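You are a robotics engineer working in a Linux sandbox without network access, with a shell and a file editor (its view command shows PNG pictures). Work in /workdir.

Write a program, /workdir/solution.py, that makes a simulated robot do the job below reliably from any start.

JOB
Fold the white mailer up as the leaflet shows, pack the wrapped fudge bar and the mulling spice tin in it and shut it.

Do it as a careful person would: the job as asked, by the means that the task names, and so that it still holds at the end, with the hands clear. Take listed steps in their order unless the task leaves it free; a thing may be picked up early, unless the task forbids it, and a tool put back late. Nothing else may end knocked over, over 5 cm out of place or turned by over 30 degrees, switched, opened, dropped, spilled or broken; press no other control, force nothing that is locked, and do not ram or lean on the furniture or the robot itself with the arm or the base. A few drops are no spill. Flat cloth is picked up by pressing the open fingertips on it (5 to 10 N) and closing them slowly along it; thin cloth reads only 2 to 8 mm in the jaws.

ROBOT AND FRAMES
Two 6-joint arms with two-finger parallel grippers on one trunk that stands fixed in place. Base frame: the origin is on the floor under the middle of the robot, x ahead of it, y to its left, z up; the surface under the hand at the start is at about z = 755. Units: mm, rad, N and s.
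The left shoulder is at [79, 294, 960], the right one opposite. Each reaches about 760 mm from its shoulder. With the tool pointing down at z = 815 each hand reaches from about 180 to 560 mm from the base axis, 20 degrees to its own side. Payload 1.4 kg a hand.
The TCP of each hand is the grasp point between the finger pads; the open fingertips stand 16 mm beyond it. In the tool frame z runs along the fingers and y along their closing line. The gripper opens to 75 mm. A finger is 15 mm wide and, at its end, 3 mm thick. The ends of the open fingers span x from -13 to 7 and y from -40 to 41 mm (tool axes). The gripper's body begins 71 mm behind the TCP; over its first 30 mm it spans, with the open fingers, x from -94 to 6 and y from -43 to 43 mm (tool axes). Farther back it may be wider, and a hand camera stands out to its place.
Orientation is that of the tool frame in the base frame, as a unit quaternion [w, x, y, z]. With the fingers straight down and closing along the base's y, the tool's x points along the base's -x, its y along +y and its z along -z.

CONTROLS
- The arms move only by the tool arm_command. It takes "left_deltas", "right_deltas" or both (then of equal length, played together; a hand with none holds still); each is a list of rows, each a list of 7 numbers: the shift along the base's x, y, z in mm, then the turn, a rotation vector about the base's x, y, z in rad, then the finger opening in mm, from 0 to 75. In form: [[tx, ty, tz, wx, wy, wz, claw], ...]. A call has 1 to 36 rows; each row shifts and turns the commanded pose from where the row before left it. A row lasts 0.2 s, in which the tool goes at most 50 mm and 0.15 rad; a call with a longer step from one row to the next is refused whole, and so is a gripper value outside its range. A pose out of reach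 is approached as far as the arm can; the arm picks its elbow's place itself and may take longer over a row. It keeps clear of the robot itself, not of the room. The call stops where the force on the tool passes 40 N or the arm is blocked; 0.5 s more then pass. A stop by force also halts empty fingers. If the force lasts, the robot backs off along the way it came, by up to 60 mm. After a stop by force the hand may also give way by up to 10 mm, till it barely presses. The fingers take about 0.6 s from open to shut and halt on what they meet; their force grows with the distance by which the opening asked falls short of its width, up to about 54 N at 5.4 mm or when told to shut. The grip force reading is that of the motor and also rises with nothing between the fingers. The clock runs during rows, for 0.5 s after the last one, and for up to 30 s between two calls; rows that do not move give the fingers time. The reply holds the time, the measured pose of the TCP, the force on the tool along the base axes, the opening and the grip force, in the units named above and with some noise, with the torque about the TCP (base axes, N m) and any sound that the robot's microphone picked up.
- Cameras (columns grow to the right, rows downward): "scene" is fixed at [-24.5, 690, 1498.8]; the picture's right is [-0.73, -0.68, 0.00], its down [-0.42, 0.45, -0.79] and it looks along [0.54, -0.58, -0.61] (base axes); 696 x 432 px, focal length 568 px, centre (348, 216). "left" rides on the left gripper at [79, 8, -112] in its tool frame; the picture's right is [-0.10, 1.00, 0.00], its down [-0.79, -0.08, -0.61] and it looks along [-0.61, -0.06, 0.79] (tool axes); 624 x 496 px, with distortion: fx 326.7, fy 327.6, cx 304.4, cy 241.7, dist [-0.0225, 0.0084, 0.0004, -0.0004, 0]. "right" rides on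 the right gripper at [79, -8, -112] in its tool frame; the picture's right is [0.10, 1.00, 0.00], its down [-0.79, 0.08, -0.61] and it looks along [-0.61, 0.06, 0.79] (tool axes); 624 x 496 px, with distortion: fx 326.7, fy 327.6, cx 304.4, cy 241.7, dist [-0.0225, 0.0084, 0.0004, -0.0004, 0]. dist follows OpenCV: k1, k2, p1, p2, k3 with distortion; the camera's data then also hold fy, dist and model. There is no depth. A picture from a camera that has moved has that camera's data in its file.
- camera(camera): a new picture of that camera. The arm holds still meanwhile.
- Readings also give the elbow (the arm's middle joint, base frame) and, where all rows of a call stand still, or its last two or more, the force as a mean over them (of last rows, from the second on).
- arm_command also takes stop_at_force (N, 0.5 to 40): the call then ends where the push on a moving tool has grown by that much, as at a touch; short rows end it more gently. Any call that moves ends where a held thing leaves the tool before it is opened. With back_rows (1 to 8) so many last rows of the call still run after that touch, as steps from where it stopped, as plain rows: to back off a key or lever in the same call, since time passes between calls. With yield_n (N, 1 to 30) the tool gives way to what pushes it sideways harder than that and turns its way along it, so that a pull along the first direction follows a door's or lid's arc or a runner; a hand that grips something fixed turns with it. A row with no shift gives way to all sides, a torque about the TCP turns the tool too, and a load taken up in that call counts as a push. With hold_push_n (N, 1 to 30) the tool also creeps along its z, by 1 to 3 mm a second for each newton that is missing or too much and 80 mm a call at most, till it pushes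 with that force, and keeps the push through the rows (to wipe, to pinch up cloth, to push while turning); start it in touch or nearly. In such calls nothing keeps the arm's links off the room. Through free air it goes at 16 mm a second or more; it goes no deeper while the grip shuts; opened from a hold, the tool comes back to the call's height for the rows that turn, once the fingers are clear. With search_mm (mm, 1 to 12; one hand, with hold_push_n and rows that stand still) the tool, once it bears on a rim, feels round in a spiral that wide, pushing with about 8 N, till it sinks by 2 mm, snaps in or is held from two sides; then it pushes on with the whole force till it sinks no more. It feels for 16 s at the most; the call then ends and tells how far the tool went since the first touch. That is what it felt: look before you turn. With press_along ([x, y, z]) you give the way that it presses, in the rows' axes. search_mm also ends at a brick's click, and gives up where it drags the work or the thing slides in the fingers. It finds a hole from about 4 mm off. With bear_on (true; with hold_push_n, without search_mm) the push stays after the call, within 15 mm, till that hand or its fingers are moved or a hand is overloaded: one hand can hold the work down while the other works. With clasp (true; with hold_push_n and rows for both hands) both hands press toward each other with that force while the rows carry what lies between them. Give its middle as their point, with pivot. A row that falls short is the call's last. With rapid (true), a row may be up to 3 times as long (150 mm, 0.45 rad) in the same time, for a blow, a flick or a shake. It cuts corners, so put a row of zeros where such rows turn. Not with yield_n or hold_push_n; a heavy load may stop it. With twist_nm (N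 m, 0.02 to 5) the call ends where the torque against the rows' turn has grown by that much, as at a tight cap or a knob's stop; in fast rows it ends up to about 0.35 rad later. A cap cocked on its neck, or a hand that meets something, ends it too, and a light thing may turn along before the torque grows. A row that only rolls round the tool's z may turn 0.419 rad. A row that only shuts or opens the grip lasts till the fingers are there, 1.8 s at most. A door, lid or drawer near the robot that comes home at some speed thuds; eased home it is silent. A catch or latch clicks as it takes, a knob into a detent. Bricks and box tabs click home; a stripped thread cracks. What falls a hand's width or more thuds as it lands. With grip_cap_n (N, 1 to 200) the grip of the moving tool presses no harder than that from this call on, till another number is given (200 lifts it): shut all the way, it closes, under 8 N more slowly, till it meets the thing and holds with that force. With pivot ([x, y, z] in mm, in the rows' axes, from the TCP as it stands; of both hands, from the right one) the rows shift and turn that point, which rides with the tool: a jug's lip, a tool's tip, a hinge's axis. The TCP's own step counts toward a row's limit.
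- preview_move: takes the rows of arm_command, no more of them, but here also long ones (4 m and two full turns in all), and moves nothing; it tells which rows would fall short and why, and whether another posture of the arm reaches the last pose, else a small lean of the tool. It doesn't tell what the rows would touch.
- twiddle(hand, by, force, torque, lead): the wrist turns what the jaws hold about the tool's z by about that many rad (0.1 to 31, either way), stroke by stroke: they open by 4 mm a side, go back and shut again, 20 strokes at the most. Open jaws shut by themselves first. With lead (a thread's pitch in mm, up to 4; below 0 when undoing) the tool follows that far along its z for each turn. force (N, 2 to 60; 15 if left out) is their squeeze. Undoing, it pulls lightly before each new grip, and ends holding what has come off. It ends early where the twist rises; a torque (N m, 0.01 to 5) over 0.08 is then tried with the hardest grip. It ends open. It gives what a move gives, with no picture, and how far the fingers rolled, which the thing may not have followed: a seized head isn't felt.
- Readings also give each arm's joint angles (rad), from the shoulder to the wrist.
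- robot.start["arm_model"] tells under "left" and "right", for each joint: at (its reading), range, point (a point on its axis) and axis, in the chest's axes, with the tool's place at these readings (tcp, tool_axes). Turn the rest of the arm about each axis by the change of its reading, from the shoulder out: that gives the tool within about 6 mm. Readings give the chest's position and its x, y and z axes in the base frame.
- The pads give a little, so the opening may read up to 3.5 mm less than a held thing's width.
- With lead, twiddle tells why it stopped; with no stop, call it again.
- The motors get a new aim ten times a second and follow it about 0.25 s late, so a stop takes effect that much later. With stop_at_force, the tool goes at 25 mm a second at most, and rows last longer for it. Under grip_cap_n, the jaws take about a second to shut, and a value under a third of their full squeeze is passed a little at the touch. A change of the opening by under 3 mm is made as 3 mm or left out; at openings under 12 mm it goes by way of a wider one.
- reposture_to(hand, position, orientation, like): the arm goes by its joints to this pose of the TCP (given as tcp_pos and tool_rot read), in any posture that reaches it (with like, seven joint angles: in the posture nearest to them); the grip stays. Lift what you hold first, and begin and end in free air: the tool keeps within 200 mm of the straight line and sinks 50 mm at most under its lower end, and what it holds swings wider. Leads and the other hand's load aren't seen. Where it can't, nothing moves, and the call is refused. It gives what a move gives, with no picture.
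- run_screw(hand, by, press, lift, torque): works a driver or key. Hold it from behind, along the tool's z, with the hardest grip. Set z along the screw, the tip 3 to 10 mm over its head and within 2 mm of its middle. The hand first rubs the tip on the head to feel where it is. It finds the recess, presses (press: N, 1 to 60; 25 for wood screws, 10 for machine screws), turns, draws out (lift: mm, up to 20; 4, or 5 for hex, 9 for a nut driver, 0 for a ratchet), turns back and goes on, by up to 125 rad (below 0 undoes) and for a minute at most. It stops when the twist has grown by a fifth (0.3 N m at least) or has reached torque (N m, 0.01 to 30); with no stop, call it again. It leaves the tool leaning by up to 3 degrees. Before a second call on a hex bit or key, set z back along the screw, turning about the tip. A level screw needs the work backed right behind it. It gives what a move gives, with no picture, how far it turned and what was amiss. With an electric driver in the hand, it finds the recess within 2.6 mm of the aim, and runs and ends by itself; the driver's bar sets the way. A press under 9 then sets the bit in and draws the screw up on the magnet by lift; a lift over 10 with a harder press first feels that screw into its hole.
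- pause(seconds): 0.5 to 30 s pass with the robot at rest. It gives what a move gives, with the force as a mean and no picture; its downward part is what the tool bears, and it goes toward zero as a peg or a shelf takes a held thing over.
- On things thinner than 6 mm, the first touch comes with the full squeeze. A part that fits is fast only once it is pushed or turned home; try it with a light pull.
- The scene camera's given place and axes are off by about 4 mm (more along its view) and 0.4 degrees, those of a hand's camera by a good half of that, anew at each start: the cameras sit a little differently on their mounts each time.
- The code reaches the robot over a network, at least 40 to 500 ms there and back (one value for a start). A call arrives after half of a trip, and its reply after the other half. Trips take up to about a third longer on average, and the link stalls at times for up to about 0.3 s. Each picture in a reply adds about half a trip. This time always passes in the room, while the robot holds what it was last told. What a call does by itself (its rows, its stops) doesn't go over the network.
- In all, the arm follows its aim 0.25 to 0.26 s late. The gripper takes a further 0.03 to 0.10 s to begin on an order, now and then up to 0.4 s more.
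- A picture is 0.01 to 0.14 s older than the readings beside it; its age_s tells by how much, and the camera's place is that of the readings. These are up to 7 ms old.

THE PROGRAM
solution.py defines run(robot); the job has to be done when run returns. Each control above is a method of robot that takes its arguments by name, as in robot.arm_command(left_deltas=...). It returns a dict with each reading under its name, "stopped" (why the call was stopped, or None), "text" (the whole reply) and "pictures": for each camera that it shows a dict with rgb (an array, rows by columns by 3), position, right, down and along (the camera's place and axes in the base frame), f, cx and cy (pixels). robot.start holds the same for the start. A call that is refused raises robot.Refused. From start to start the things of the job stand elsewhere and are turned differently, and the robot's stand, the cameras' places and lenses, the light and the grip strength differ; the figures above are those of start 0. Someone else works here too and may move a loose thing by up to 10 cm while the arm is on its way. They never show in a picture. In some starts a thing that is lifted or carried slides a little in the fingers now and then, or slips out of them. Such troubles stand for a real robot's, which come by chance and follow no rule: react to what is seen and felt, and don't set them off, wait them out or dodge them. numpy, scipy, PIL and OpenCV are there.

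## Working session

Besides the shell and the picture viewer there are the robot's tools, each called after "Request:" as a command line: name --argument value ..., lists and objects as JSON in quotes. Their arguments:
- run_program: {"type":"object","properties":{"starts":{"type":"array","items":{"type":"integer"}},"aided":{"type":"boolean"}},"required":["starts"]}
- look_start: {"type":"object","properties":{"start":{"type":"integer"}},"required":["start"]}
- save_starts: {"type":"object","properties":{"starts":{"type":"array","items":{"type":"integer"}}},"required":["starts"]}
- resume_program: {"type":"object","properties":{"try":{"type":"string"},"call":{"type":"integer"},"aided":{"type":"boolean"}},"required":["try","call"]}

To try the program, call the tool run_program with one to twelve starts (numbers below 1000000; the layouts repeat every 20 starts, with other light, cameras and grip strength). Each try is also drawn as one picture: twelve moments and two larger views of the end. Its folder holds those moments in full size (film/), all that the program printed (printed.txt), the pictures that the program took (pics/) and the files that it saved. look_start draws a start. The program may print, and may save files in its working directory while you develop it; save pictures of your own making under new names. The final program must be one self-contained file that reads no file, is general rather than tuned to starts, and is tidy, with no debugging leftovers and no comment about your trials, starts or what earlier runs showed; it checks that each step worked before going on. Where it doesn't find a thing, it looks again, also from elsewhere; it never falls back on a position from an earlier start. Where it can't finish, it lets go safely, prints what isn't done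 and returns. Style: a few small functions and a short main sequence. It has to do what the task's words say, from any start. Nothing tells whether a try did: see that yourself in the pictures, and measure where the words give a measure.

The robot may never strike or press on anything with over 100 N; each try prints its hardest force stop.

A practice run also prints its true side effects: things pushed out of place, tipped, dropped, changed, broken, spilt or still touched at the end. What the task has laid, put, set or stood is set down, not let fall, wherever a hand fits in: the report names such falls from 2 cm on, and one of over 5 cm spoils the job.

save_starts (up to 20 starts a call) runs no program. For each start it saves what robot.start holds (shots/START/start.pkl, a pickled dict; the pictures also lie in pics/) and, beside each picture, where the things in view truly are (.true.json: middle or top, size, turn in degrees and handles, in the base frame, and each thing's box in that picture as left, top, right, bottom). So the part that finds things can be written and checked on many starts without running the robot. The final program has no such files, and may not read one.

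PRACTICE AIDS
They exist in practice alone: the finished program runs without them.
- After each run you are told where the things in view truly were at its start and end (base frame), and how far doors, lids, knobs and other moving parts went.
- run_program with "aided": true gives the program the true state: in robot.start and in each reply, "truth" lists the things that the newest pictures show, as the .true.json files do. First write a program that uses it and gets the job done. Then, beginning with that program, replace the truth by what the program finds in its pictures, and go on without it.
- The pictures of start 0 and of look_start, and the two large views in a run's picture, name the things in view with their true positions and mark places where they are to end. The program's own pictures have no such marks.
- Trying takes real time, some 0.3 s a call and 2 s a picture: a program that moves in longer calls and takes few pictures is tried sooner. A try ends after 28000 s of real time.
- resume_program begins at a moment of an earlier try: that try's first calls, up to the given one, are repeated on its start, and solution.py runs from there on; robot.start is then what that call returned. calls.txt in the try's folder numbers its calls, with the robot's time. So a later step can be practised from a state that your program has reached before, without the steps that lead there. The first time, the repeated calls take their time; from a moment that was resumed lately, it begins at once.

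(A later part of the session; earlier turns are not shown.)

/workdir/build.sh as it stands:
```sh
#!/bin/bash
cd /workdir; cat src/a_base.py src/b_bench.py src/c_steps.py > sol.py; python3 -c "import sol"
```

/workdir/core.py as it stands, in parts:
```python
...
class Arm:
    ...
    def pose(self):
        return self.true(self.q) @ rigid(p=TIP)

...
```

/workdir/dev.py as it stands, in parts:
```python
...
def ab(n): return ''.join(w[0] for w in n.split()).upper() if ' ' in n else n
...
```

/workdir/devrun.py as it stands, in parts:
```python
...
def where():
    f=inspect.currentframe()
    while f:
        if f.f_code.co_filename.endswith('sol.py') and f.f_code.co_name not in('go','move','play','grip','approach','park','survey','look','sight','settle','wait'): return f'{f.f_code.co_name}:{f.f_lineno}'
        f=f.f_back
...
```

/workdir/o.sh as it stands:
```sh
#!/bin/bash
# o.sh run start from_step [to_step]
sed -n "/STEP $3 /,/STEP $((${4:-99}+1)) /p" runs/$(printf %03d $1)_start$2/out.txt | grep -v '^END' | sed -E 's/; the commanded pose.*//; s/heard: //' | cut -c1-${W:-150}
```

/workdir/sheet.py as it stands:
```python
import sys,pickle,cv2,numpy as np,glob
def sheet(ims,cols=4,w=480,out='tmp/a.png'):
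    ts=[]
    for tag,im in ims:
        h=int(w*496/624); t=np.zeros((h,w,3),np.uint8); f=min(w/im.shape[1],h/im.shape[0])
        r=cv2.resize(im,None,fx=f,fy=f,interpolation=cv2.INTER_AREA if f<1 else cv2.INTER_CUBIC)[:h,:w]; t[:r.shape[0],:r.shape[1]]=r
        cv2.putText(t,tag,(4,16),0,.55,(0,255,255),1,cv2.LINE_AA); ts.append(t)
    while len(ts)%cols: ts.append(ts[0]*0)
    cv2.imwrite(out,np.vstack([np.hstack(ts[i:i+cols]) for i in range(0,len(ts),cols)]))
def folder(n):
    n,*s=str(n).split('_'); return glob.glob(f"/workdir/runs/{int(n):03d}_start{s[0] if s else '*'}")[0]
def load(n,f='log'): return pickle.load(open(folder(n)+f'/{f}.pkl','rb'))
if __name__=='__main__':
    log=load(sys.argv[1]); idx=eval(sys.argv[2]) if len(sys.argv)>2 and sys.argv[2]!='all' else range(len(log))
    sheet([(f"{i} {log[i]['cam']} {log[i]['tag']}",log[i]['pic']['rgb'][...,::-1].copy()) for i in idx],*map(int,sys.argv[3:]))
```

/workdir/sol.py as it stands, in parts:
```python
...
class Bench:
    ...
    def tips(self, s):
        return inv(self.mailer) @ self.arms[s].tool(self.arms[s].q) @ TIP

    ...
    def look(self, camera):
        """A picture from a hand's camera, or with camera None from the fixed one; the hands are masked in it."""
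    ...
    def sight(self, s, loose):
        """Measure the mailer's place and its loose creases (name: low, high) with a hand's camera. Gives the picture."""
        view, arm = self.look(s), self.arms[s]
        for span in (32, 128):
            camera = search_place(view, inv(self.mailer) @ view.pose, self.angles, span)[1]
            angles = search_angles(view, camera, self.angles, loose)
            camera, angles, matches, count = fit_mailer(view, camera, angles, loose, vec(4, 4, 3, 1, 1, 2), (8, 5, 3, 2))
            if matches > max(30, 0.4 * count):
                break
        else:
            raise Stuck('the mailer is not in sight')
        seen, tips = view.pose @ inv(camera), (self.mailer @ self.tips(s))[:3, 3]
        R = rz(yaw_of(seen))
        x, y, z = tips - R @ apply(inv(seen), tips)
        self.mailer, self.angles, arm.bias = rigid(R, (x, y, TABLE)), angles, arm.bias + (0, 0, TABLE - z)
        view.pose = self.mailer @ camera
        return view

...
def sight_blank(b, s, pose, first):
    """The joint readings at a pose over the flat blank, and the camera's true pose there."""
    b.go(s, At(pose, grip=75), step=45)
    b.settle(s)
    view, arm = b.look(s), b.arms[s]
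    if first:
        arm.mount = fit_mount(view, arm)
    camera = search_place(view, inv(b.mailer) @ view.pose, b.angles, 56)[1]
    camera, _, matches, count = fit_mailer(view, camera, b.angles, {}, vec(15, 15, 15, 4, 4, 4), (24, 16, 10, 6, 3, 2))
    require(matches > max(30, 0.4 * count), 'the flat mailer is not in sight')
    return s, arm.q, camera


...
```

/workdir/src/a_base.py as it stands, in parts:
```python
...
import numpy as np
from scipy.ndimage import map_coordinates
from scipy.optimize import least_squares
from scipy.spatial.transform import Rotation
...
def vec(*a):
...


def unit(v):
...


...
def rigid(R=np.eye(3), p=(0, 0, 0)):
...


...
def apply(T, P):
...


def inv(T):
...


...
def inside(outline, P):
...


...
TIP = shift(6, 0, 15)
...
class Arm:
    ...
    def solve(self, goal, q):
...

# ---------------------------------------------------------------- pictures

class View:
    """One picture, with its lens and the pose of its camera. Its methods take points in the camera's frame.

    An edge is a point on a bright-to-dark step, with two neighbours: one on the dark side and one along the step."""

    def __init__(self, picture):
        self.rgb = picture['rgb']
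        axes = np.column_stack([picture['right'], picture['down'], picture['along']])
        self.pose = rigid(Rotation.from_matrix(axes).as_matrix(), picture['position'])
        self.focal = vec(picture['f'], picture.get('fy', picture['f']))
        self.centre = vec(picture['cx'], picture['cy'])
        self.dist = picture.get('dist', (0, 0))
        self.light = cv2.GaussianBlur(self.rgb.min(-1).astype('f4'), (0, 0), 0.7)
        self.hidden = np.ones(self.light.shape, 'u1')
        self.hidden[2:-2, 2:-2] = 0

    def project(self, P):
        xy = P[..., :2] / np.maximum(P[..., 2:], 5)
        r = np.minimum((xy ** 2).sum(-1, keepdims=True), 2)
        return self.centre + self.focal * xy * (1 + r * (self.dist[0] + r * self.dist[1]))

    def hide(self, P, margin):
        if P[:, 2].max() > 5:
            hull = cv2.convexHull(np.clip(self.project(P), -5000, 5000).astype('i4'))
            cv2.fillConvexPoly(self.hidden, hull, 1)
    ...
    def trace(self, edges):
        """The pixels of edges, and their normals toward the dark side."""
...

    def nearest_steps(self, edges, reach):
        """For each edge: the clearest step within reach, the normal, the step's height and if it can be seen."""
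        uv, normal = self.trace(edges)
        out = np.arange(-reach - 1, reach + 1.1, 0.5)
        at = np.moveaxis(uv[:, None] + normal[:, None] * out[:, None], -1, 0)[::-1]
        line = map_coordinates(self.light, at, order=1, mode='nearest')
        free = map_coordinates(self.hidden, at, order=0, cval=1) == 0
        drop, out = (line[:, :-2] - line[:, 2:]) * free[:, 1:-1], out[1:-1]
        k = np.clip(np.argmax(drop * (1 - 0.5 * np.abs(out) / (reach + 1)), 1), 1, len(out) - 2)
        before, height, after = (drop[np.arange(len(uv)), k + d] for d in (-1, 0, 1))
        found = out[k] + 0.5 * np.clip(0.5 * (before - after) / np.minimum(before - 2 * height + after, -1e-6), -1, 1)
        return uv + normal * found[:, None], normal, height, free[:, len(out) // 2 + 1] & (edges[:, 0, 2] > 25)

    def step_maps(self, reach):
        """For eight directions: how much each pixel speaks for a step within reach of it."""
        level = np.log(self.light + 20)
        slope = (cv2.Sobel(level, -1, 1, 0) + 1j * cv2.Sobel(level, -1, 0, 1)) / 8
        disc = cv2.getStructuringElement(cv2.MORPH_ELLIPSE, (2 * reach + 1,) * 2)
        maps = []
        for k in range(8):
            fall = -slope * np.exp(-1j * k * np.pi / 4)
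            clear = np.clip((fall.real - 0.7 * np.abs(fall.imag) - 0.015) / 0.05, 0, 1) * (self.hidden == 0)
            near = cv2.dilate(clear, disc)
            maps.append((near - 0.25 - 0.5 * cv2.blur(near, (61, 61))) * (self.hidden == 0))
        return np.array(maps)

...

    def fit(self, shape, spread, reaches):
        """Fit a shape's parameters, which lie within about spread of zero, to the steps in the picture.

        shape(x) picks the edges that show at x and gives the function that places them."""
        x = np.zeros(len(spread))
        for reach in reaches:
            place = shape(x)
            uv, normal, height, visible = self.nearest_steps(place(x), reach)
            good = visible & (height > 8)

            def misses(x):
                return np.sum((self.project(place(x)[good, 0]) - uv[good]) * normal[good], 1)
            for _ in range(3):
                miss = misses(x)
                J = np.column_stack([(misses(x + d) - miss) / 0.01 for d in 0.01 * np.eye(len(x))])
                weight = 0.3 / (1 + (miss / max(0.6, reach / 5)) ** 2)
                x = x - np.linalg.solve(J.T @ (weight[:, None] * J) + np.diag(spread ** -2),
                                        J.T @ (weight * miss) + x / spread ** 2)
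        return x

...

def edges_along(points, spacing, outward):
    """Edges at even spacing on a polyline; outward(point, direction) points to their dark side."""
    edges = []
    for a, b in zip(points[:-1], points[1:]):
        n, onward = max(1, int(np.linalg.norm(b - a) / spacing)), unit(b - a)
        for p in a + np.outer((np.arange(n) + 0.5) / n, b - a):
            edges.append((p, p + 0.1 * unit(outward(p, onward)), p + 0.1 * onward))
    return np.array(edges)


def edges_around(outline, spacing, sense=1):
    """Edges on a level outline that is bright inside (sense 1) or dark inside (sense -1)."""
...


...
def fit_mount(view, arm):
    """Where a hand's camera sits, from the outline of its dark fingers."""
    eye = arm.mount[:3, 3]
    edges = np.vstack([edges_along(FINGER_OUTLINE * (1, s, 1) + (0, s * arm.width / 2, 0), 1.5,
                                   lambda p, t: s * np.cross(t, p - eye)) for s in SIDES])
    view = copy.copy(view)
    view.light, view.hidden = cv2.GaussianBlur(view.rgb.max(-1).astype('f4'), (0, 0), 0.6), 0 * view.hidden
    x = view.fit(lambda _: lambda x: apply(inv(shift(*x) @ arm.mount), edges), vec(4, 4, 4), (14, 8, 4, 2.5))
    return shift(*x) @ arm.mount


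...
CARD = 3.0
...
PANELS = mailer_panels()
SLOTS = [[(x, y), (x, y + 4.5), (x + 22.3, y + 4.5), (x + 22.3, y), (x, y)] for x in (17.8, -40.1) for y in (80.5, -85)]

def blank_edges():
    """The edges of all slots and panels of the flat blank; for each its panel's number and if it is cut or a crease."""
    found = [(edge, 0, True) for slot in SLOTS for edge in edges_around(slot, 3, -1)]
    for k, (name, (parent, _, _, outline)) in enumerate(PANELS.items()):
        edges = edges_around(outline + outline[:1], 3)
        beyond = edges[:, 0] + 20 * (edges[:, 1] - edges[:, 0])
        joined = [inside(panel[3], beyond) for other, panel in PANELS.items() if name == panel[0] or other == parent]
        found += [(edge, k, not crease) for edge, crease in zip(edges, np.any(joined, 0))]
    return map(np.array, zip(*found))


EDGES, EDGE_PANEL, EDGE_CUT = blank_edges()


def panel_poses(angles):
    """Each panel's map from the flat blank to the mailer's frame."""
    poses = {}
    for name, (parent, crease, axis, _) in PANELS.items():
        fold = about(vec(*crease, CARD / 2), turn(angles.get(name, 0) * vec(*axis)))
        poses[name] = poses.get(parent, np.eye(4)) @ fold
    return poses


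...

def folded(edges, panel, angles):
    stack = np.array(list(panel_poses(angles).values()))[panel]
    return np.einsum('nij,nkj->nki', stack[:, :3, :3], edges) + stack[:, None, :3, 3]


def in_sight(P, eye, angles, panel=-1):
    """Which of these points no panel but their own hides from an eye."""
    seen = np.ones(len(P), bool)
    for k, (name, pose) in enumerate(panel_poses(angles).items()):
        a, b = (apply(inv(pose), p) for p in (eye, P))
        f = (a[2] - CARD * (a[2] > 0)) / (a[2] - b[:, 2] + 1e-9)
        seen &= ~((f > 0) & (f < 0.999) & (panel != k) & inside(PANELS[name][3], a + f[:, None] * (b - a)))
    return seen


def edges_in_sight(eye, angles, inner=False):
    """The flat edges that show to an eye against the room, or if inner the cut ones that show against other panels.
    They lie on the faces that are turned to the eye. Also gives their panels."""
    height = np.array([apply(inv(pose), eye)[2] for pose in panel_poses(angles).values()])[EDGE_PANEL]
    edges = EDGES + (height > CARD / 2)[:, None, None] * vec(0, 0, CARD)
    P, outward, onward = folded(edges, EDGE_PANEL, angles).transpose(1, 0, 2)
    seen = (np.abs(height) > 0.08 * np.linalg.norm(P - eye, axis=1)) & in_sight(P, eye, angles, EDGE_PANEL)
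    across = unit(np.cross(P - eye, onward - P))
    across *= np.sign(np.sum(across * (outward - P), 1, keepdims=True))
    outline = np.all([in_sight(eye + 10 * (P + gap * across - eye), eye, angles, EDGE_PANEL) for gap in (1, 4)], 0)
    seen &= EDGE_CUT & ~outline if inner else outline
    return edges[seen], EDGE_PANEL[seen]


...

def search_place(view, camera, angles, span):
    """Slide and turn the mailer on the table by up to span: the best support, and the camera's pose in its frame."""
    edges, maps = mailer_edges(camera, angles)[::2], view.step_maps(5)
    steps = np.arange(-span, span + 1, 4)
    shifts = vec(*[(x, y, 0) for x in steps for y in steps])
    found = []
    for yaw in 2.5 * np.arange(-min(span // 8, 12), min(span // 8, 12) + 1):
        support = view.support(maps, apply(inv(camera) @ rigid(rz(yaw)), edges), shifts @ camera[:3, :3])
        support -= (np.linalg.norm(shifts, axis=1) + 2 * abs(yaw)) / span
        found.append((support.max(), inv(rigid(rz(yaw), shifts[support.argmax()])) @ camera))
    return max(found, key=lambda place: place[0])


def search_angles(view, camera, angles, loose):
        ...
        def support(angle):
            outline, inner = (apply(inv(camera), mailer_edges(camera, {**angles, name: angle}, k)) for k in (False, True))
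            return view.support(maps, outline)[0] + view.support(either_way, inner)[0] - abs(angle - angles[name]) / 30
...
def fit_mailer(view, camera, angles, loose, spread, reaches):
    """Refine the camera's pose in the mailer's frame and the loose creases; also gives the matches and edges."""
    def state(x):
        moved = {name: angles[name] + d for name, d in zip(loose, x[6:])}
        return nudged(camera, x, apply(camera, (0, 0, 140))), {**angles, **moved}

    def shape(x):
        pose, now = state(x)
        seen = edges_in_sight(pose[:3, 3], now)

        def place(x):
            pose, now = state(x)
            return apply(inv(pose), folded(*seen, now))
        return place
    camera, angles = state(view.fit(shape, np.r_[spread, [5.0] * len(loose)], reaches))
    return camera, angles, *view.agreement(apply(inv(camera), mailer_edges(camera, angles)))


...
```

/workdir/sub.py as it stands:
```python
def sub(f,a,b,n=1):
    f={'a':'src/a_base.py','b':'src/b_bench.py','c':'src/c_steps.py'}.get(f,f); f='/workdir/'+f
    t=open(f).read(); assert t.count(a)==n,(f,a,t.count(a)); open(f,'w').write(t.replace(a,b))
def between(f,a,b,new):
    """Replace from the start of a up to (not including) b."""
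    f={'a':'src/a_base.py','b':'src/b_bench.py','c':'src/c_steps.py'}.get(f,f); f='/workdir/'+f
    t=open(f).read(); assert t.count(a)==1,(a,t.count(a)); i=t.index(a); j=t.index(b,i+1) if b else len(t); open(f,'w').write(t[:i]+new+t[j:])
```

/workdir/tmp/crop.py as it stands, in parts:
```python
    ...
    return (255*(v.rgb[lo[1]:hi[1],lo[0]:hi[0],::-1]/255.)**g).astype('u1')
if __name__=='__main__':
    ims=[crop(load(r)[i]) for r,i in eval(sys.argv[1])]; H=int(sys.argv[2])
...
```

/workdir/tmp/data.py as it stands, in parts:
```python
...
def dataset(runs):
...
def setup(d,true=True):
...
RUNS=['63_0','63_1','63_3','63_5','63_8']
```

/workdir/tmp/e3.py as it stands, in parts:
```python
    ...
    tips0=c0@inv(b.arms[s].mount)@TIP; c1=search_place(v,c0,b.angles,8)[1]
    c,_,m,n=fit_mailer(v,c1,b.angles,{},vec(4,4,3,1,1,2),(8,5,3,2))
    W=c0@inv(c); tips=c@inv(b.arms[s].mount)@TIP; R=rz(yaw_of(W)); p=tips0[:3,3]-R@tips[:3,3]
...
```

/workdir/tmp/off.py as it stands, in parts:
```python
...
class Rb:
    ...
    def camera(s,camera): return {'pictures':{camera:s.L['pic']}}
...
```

View /workdir/tmp/a.png

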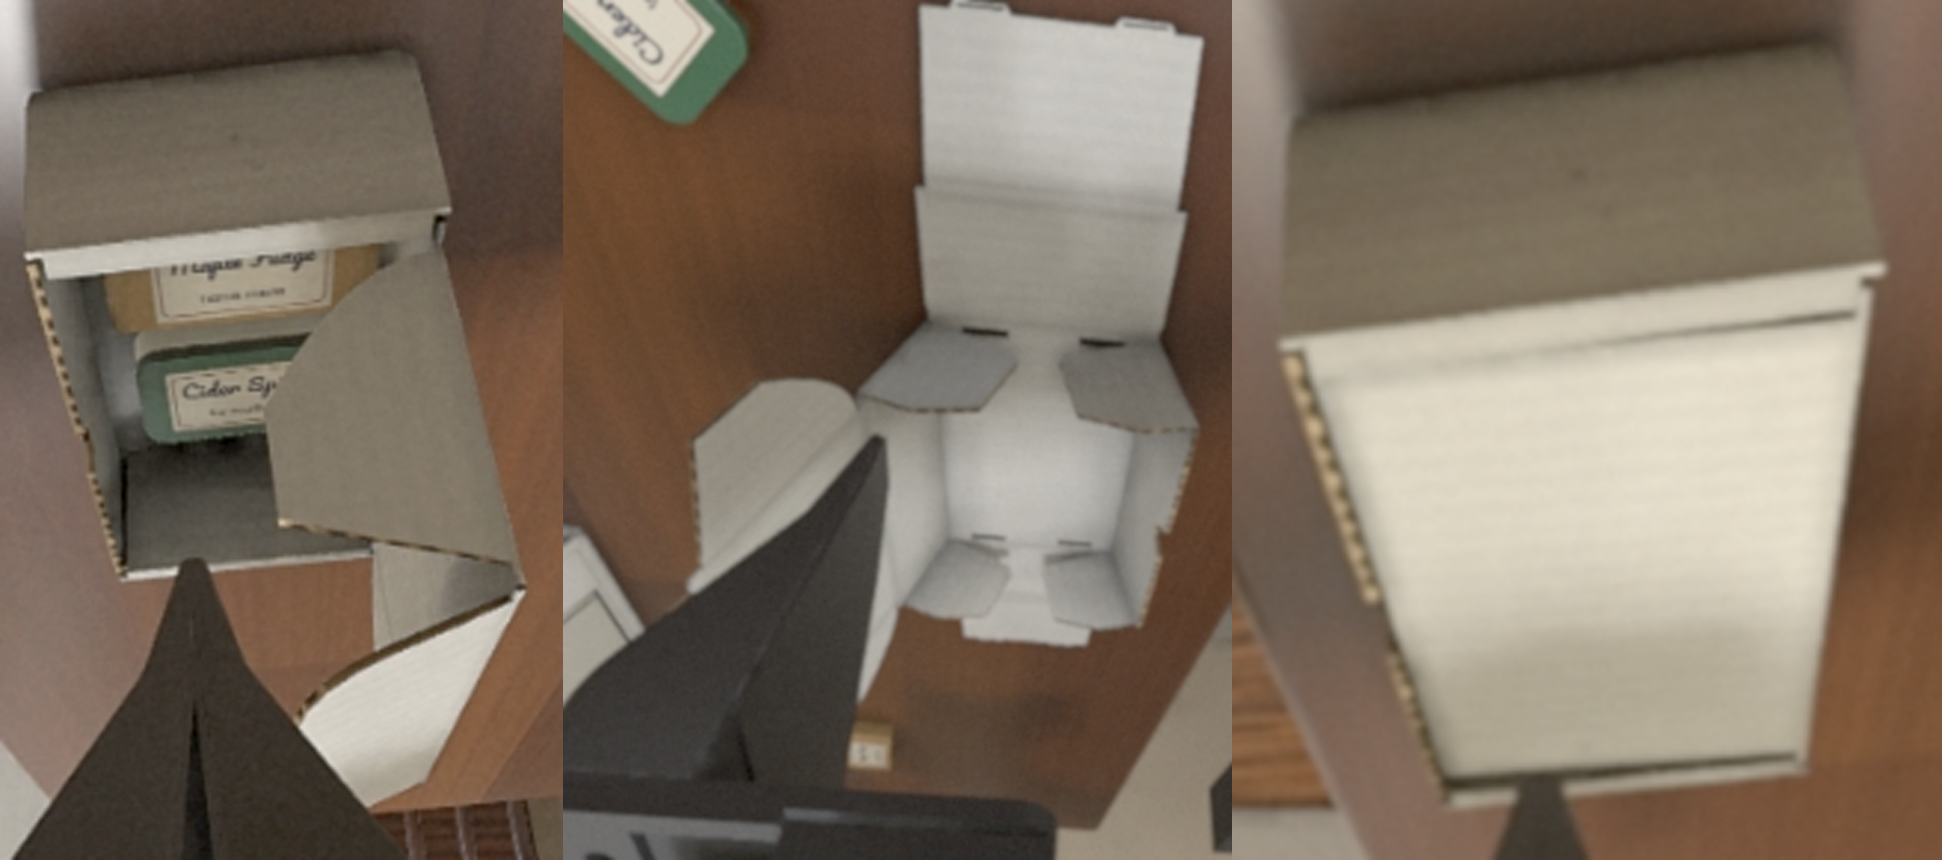

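```bash
cd /workdir; cp -r src src_063; sed -i 's#runs/#/workdir/runs/#' o.sh; python3 - <<'E'
from sub import *
between('a','class View:','    def project(self, P):','''class View:
    """One picture, with its lens and the pose of its camera. Its methods take points in the camera's frame.

    An edge is a point on a border, with two neighbours: one outward, where it is mostly darker, and one along it."""

    def __init__(self, picture):
        self.rgb = picture['rgb']
        axes = np.column_stack([picture['right'], picture['down'], picture['along']])
        self.pose = rigid(Rotation.from_matrix(axes).as_matrix(), picture['position'])
        self.focal = vec(picture['f'], picture.get('fy', picture['f']))
        self.centre = vec(picture['cx'], picture['cy'])
        self.dist = picture.get('dist', (0, 0))
        self.smooth = cv2.GaussianBlur(self.rgb.astype('f4'), (0, 0), 0.6)
        self.hidden = np.ones(self.rgb.shape[:2], 'u1')
        self.hidden[2:-2, 2:-2] = 0

''')
between('a','    def nearest_steps(self','    def step_maps(self','''    def steps(self, edges, reach, rising):
        """Across each edge, the five clearest steps in colour within reach: their offsets in pixels and their weights,
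        in which a step to a brighter colour counts by the factor rising. Also tells which edges are in view."""
        uv, normal = self.trace(edges)
        out = np.arange(-reach - 1, reach + 1.1, 0.5)
        at = (uv[:, None] + normal[:, None] * out[:, None]).astype('f4')
        along = np.float32(normal[:, None, ::-1] * (1, -1))
        line = np.mean([cv2.remap(self.smooth, at + d * along, None, cv2.INTER_LINEAR) for d in (-1.5, 0, 1.5)], 0)
        free = cv2.remap(self.hidden, at, None, cv2.INTER_NEAREST, borderValue=1) == 0
        free &= edges[:, :1, 2] > 25
        drop = line[:, :-2] - line[:, 2:]
        size = np.sqrt(np.mean(drop ** 2, -1))
        before, height, after = size[:, :-2], size[:, 1:-1], size[:, 2:]
        weight = (height >= before) * (height > after) * free[:, 2:-2] * np.maximum(height - 2, 0) / (height + 4)
        weight *= np.where(drop[:, 1:-1, 2] > 0, 1, rising)
        offset = out[2:-2] + 0.25 * (before - after) / np.minimum(before - 2 * height + after, -1e-6)
        best = np.argsort(-weight, 1)[:, :5]
        return np.take_along_axis(offset, best, 1), np.take_along_axis(weight, best, 1), free[:, len(out) // 2]

''')
sub('a',"level = np.log(self.light + 20)","level = np.log(self.smooth.min(-1) + 20)")
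between('a','    def fit(self, shape','def edges_along(','''    def fit(self, shape, spread, reaches, rising=0):
        """Fit a shape's parameters, which lie within about spread of zero, to the steps in the picture.

        shape(x) picks the edges that show at x and gives the function that places them. For each reach, many
        scattered trials are drawn toward the steps near them, and the one that explains most of them is kept."""
        x, random = np.zeros(len(spread)), np.random.default_rng(0)
        for reach in reaches:
            place = shape(x)
            uv, normal = self.trace(place(x))
            offset, weight, _ = self.steps(place(x), reach, rising)
            J = np.column_stack([np.sum((self.project(place(x + d)[:, 0]) - uv) * normal, 1) / 0.01
                                 for d in 0.01 * np.eye(len(x))])
            trials = random.normal(size=(40, len(x))) * spread
            trials *= np.linspace(0, 0.6 * reach, 40)[:, None] / (np.abs(trials @ J.T).mean(1, keepdims=True) + reach / 4)
            for width in np.geomspace(max(1, reach / 3), 0.8, 10):
                miss = offset - (trials @ J.T)[..., None]
                near = 1 / (1 + (miss / width) ** 2)
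                pull = IMAGE_WEIGHT * weight * near ** 2 / width ** 2
                score = IMAGE_WEIGHT * np.max(weight * near, 2).sum(1) - np.sum(((x + trials) / spread) ** 2, 1)
                trials += np.linalg.solve(J.T @ (pull.sum(2)[..., None] * J) + np.diag(spread ** -2),
                                          (np.sum(pull * miss, 2) @ J - (x + trials) / spread ** 2)[..., None])[..., 0]
            x = x + trials[score.argmax()]
        return x

    def agreement(self, edges, rising=0):
        """How many of the edges the picture bears out, and how many are in view."""
        offset, weight, in_view = self.steps(edges, 2, rising)
        return np.sum(np.any((np.abs(offset) < 1.3) & (weight > 0.15), 1)), in_view.sum()


''')
sub('a',"# ---------------------------------------------------------------- pictures\n","# ---------------------------------------------------------------- pictures\n\nIMAGE_WEIGHT = 0.3\n\n")
sub('a',"""    view.light, view.hidden = cv2.GaussianBlur(view.rgb.max(-1).astype('f4'), (0, 0), 0.6), 0 * view.hidden
""","""    view.hidden = 0 * view.hidden
""")
sub('a',"from scipy.ndimage import map_coordinates\n","")
between('a','def blank_edges():','def panel_poses','''def blank_edges():
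    """The edges of all slots and panels on both faces of the flat blank. For each, the number of its panel and that
    of the panel which folds there: 0 for a cut edge."""
    found = [(edge, 0, 0) for slot in SLOTS for edge in edges_around(slot, 3, -1)]
    for k, (name, (parent, _, _, outline)) in enumerate(PANELS.items()):
        edges = edges_around(outline + outline[:1], 3)
        beyond = edges[:, 0] + 20 * (edges[:, 1] - edges[:, 0])
        crease = np.max([max(j, k) * inside(panel[3], beyond) for j, (other, panel) in enumerate(PANELS.items())
                         if name == panel[0] or other == parent], 0)
        found += [(edge, k, j) for edge, j in zip(edges, crease)]
    return map(np.array, zip(*[(edge + (0, 0, z), k, j) for edge, k, j in found for z in (0, CARD)]))


EDGES, EDGE_PANEL, EDGE_CREASE = blank_edges()


''')
between('a','def edges_in_sight(','def search_place','''def edges_in_sight(eye, angles):
    """The numbers of the edges that show to an eye: the borders of faces and of cut sides that are turned to it."""
    eyes = np.array([apply(inv(pose), eye) for pose in panel_poses(angles).values()])[EDGE_PANEL]
    face = (eyes[:, 2] > CARD / 2) == (EDGES[:, 0, 2] > 0)
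    side = np.sum(unit(eyes - EDGES[:, 0]) * unit(EDGES[:, 1] - EDGES[:, 0]), 1) > 0.4
    bent = np.abs([angles.get(name, 0) for name in PANELS])[EDGE_CREASE] > 35
    shown = np.flatnonzero(np.where(EDGE_CREASE, face & bent, face | side))
    return shown[in_sight(folded(shown, angles)[:, 0], eye, angles, EDGE_PANEL[shown])]


def mailer_edges(camera, angles):
    """The edges that show to a camera: those that stand out against the room, and the others."""
    eye = camera[:3, 3]
    shown = edges_in_sight(eye, angles)
    edges = folded(shown, angles)
    P, outward, onward = edges.transpose(1, 0, 2)
    across = unit(np.cross(P - eye, onward - P))
    beside = P + 2 * across * np.sign(np.sum(across * (outward - P), 1, keepdims=True))
    outline = in_sight(eye + 10 * (beside - eye), eye, angles, EDGE_PANEL[shown])
    return edges[outline], edges[~outline]


''')
between('a','def folded(','def in_sight','''def folded(numbers, angles):
    stack = np.array(list(panel_poses(angles).values()))[EDGE_PANEL[numbers]]
    return EDGES[numbers] @ stack[:, :3, :3].transpose(0, 2, 1) + stack[:, None, :3, 3]


''')
sub('a',"mailer_edges(camera, angles)[::2], view","mailer_edges(camera, angles)[0][::2], view")
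sub('a',"(apply(inv(camera), mailer_edges(camera, {**angles, name: angle}, k)) for k in (False, True))","(apply(inv(camera), edges) for edges in mailer_edges(camera, {**angles, name: angle}))")
sub('a',"seen = edges_in_sight(pose[:3, 3], now)","shown = edges_in_sight(pose[:3, 3], now)")
sub('a',"folded(*seen, now)","folded(shown, now)")
sub('a',"[5.0] * len(loose)], reaches))","[5.0] * len(loose)], reaches, 0.7))")
sub('a',"*view.agreement(apply(inv(camera), mailer_edges(camera, angles)))","*view.agreement(apply(inv(camera), np.vstack(mailer_edges(camera, angles))), 0.7)")
E
./build.sh; cd tmp; sed -i 's/(8,5,3,2))/(10,5,3))/' e3.py; time python3 e3.py 7
```

```text
(7, 'far') 25 [ 0.6  1.1 -1.5 -0.1  0.8]±[2.2 1.2 1.2 0.2 0.0]
(8, 'far') 17 [ 0.9  2.1 -1.0  0.0  0.8]±[1.5 2.1 1.2 0.2 0.0]
(9, 'far') 4 [-0.8  3.2 -2.1  0.1  0.8]±[1.4 1.9 0.7 0.1 0.0]
(9, 'near') 4 [ 0.9  0.7  0.3 -0.2  0.8]±[0.4 0.8 1.3 0.1 0.0]
(10, 'close') 16 [1.0 1.6 1.5 0.1 0.6]±[1.4 1.7 0.8 0.3 0.1]
(10, 'near') 8 [1.7 2.3 0.1 0.1 0.8]±[1.6 1.3 0.9 0.2 0.0]
(12, 'near') 10 [0.3 1.9 1.0 0.2 0.8]±[1.3 1.2 1.3 0.2 0.0]
(13, 'near') 12 [-0.4  2.3  0.6 -0.0  0.8]±[1.7 0.9 1.5 0.3 0.0]
(14, 'near') 15 [ 1.0  3.0  0.2 -0.1  0.8]±[2.2 1.4 1.3 0.3 0.0]
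(15, 'near') 3 [1.3 0.9 1.3 0.0 0.7]±[1.2 0.1 0.2 0.0 0.0]
real	0m36.554s
user	0m36.238s
sys	0m0.193s
```

```bash
cd /workdir/tmp; cat > e5.py <<'E'
from data import *
V={(r,i):c for r,i,c in pickle.load(open('V.pkl','rb'))}; rows={}
for d in dataset(RUNS):
    if (d['run'],d['i']) not in V: continue
    b=setup(d); s=d['s']; v=b.look(s); c=V[d['run'],d['i']]; c0=inv(b.mailer)@v.pose
    tips0=c0@inv(b.arms[s].mount)@TIP; tips=c@inv(b.arms[s].mount)@TIP; e=(tips0-tips)[:3,3]*(1,s,1)
    if tips0[2,3]>170: rows.setdefault((d['run'],s),[]).append(f"{d['step']}{'f' if abs(tips0[1,3])>185 else 'n'}:{e[0]:.0f},{e[1]:.0f},{e[2]:.0f}")
for k in sorted(rows): print(k,*rows[k])
E
python3 e3.py 3 >/dev/null; python3 e5.py
```

```text
('63_0', -1) 6f:-0,1,-2 7f:0,-0,-2 7f:1,2,-2 7f:0,-0,-2 7f:0,0,-3 8f:1,2,-3 9f:-3,3,-1 11n:0,2,-0 13n:0,2,-1 14n:1,3,-0 14n:0,2,-1
('63_0', 1) 3f:-0,-1,-0 3f:-1,-0,-0 4f:-0,1,-1 4f:1,1,-1 4f:3,1,-0 5f:3,2,-1 5f:1,-1,0 6f:3,-0,-1 6f:-0,-0,-0 6f:-1,-1,-0 6f:-1,-1,-2 6f:2,0,0 7f:3,2,0 8f:-1,3,-0 8f:1,1,-2 9n:2,1,2 10n:1,2,1 12n:0,4,2 12n:-1,1,1 12n:-1,3,1 12n:-0,1,2 13n:-2,1,3 13n:1,1,1 14n:3,2,0 15n:-0,1,1 15n:1,1,1 15n:3,1,1
('63_1', -1) 6f:-1,-0,-2 7f:3,1,-2 7f:4,1,-2 7f:1,0,-2 7f:-1,2,-2 8f:1,3,-2 9f:-1,3,-3 11n:-0,2,-1 13n:-1,2,-0
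('63_1', 1) 3f:-1,0,0 3f:-1,0,0 4f:-0,1,0 4f:3,2,-0 5f:3,2,-0 5f:-1,0,-0 6f:2,3,-1 6f:2,1,-0 6f:2,0,-0 6f:3,2,-0 6f:1,2,1 7f:1,1,1 8f:1,1,1 8f:2,3,0 9n:2,1,1 10n:3,3,2 12n:2,2,3 12n:1,2,2 13n:0,3,2 13n:3,3,3 14n:4,4,2 14f:4,5,2 14n:3,3,2
('63_3', -1) 6f:-2,-1,-0 7f:-3,0,-1 7f:-3,0,-1 7f:-3,-0,-1 7f:-4,-0,0 8f:-3,0,-0 9f:-1,1,-1 11n:-1,0,1 13n:-3,1,1 14n:-6,2,3 14n:-3,1,2
('63_3', 1) 3f:2,-1,-1 3f:-0,1,-1 4f:-0,2,-1 4f:2,2,-2 5f:2,3,-2 5f:0,1,-1 6f:1,0,-1 6f:-2,1,-2 6f:2,1,-2 6f:2,2,-1 7f:3,4,-1 8f:1,6,-2 8f:-0,6,-3 9n:1,2,-1 10n:2,4,-1 12n:1,3,-0 12n:-1,2,-1 13n:-2,3,1 13n:2,3,-0 14n:2,5,-1 14f:1,4,-1 14n:0,3,-1
('63_5', -1) 6f:1,0,-2 7f:2,1,-2 7f:2,2,-2 7f:1,-0,-2 7f:1,-0,-2 8f:2,1,-2 8f:-0,2,-2
('63_5', 1) 3f:1,1,-0 3f:2,-1,0 4f:2,-1,0 4f:4,1,-0 5f:5,1,-0 5f:1,-2,-0 6f:4,2,-1 6f:3,-0,0 6f:-0,-2,0 6f:5,1,-1 6f:4,-0,0 7f:3,-0,0 8f:1,-2,1 8f:4,1,0 8f:3,4,-1
('63_8', -1) 6f:1,2,-4 7f:3,3,-3 7f:3,3,-4 7f:2,3,-3 7f:2,2,-3 8f:0,5,-2 9f:1,6,-3 11n:3,5,-1 13n:-1,4,-3 14n:1,6,-1 14n:3,4,-1 14n:2,4,-2 14n:3,5,-1
('63_8', 1) 3f:1,-1,-1 3f:1,-1,-1 4f:1,-1,-1 4f:2,0,-1 5f:2,1,-1 5f:-1,-2,-2 6f:3,-1,-1 6f:3,2,-2 6f:0,-0,-2 6f:1,-1,-2 6f:1,0,-1 7f:1,-0,-1 8f:1,-1,-0 8f:1,1,-2 9n:1,-0,-1 10n:2,2,-0 12n:1,1,1 12n:-2,-1,-1 13n:-3,2,1 13n:3,2,1 14n:3,2,0 14n:2,2,1
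```

```bash
cd /workdir; python3 - <<'E'
from sub import *
sub('b',"vec(4, 4, 3, 1, 1, 2), (8, 5, 3, 2))","vec(4, 4, 3, 1, 1, 2), (10, 6, 3))")
sub('b',"vec(15, 15, 15, 4, 4, 4), (24, 16, 10, 6, 3, 2))","vec(15, 15, 15, 4, 4, 4), (30, 20, 10, 4))")
E
./build.sh; cd tmp; cat > e6.py <<'E'
from data import *
from dev import ab
from multiprocessing import Pool
import time
cv2.setNumThreads(1)
def one(d):
    b=setup(d); s=d['s']; v=b.look(s); c0=inv(b.mailer)@v.pose
    c,*_=fit_mailer(v,search_place(v,c0,b.angles,8)[1],b.angles,{},vec(4,4,3,1,1,2),(10,5,3)); ref=(c@inv(b.arms[s].mount)@TIP)[:3,3]
    b=setup(d,False); FIT=[]; fit=sol.fit_mailer
    def f2(*a): r=fit(*a); FIT.append(round(r[2]/max(1,r[3]),2)); return r
    sol.fit_mailer=f2; t0=time.time(); loose=d['L']['loose']; pre=dict(b.angles)
    try: b.sight(s,loose)
    except Stuck: FIT.append('FAIL')
    sol.fit_mailer=fit
    e=b.tips(s)[:3,3]-ref; da={k:b.angles[k]-d['A'][k] for k in loose}
    txt=f"{d['run']} {d['i']} s{d['step']} {d['tag']} {'LR'[s<0]} {FIT} e{e.round().astype(int)} "+' '.join(f"{ab(k)}{'=' if k in loose else '!'}{b.angles[k]:.0f}/{d['A'][k]:.0f}" for k in PANELS if abs(b.angles[k]-d['A'][k])>(2.5 if k in loose else 5))
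    return txt,e,da,FIT,time.time()-t0
if __name__=='__main__':
    runs=eval(sys.argv[2]) if len(sys.argv)>2 else RUNS
    D=[d for d in dataset(runs) if eval(sys.argv[1])]; R=Pool(2).map(one,D,4); G={}
    for txt,e,da,F,t in R:
        if np.abs(e).max()>2.5 or max([0,*map(abs,da.values())])>4 or len(F)>1: print(txt)
        for k,x in da.items(): G.setdefault(k.replace('left ','').replace('right ',''),[]).append(x)
    print(len(R),'time',np.mean([r[4] for r in R]).round(1),'agree pct',np.percentile([r[3][0] for r in R],[0,5,25,50]),'pos rms',np.sqrt(np.mean([r[1]**2 for r in R],0)).round(1))
    print({k:f'{np.median(x):.1f}±{np.std(x):.1f}' for k,x in G.items()})
E
export OMP_NUM_THREADS=1 OPENBLAS_NUM_THREADS=1; time python3 e6.py True
```

```text
63_0 16 s3 peel L [np.float64(0.54)] e[-9 -2  2] LW=12/20
63_0 17 s3 raise_lid L [np.float64(0.97)] e[ 0 -6  0] 
63_0 28 s4 peel L [np.float64(0.78)] e[0 0 1] front=13/20
63_0 39 s6 fold_ears L [np.float64(0.84)] e[0 1 2] LFE=85/89
63_0 46 s8 lock_side L [np.float64(0.76)] e[0 3 2] 
63_0 49 s9 lock_side R [np.float64(0.7)] e[-1  4 -1] front=85/88
63_0 63 s12 fold_flap L [np.float64(0.77)] e[2 0 0] flap=36/30
63_0 64 s12 fold_flap L [np.float64(0.75)] e[0 0 0] flap=36/30
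63_0 75 s15 shut_lid L [np.float64(0.76)] e[2 3 2] flap=71/89
63_1 15 s3 peel L [np.float64(0.72)] e[-5  0  2] LW=12/15
63_1 29 s6 fold_ears L [np.float64(0.87)] e[1 3 0] 
63_1 32 s6 fold_ears L [np.float64(0.85)] e[1 3 1] 
63_1 35 s7 fold_ears R [np.float64(0.91)] e[3 0 1] 
63_1 41 s8 lock_side L [np.float64(0.79)] e[1 1 3] 
63_1 43 s9 lock_side R [np.float64(0.76)] e[-2  3  0] front=85/88
63_1 44 s10 pack L [np.float64(0.72)] e[-3  0 -1] 
63_1 48 s10 pack L [np.float64(0.59)] e[ 2  3 -1] 
63_3 15 s3 peel L [np.float64(0.75)] e[-4  0  3] LW=10/16
63_3 22 s4 peel L [np.float64(0.76)] e[0 0 2] front=9/19
63_3 27 s5 fold_back L [np.float64(0.88)] e[0 0 3] back=81/84
63_3 31 s6 fold_ears L [np.float64(0.84)] e[3 0 0] 
63_3 32 s6 fold_ears L [np.float64(0.87)] e[2 1 3] 
63_3 33 s7 fold_ears L [np.float64(0.89)] e[1 2 3] 
63_3 39 s8 lock_side L [np.float64(0.86)] e[2 1 3] 
63_3 40 s8 lock_side L [np.float64(0.84)] e[-1  4  2] 
63_3 61 s14 fold_wing L [np.float64(0.71)] e[10 -2  0] 
63_3 64 s14 fold_wing R [np.float64(0.77)] e[0 0 0] flap!71/60 RW=13/18
63_5 15 s3 peel L [np.float64(0.64)] e[-2  2  1] LW=9/21
63_5 31 s6 fold_ears L [np.float64(0.87)] e[ 2  3 -1] 
63_5 34 s6 fold_ears L [np.float64(0.81)] e[2 3 1] 
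63_5 40 s7 fold_ears R [np.float64(0.77)] e[1 0 1] RBE=85/89
63_5 44 s8 lock_side R [np.float64(0.62)] e[0 4 0] front=84/87 LO!0/51 LT!-0/50 LI!0/66
63_8 18 s3 peel L [np.float64(0.63)] e[-11  -2   2] LW=9/19
63_8 32 s6 fold_ears L [np.float64(0.92)] e[3 0 0] 
63_8 41 s7 fold_ears R [np.float64(0.82)] e[ 2 -1  1] RBE=87/92
63_8 42 s8 lock_side R [np.float64(0.81)] e[-1 -3  2] 
63_8 47 s10 pack L [np.float64(0.78)] e[-2 -2 -4] 
63_8 66 s14 fold_wing R [np.float64(0.78)] e[ 1 -1  0] RW=36/11
63_8 69 s14 fold_wing R [np.float64(0.76)] e[ 2 -1  1] flap!73/66 RW=10/17
239 time 0.8 agree pct [0.5 0.7 0.8 0.8] pos rms [1.6 1.1 1. ]
{'back': '-0.5±0.7', 'wing': '-0.2±4.6', 'front': '-0.6±1.3', 'back ear': '-0.4±1.5', 'front ear': '0.2±1.4', 'lid': '-0.1±0.6', 'flap': '-0.4±5.5'}
real	2m12.000s
user	4m11.299s
sys	0m6.701s
```

```bash
cd /workdir/tmp; cat > ov.py <<'E'
from data import *
from sheet import sheet
from dev import ab
def overlay(d,true=False,z=2,full=False):
    s=d['s']; b=setup(d,true)
    try: v=b.sight(s,{} if true else d['L']['loose'])
    except Stuck: v=b.look(s)
    cam=inv(b.mailer)@v.pose
    im=cv2.resize((255*(v.rgb[...,::-1]/255.)**.7).astype('u1'),None,fx=z,fy=z,interpolation=cv2.INTER_CUBIC); P=[]
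    for E,c in zip(mailer_edges(cam,b.angles),((0,0,255),(255,100,0))):
        for p in v.project(apply(inv(cam),E)[:,0]): cv2.circle(im,tuple(int(x) for x in np.clip((p+.5)*z,-9999,9999)),2,c,-1); P.append(p)
    P=np.array(P); lo=np.maximum(P.min(0)-15,0)*z; hi=(P.max(0)+15)*z
    return im[int(lo[1]):int(hi[1]),int(lo[0]):int(hi[0])]
if __name__=='__main__':
    want=eval(sys.argv[1]); D={(d['run'],d['i']):d for d in dataset({w[0] for w in want})}
    sheet([(str(w),overlay(D[w[:2]],*w[2:])) for w in want],int(sys.argv[2]),int(sys.argv[3]),'/workdir/tmp/a.png')
E
python3 ov.py "[('63_8',18),('63_8',18,1),('63_3',22),('63_8',66),('63_3',61),('63_3',61,1)]" 3 640
```

```text
(no output)
```

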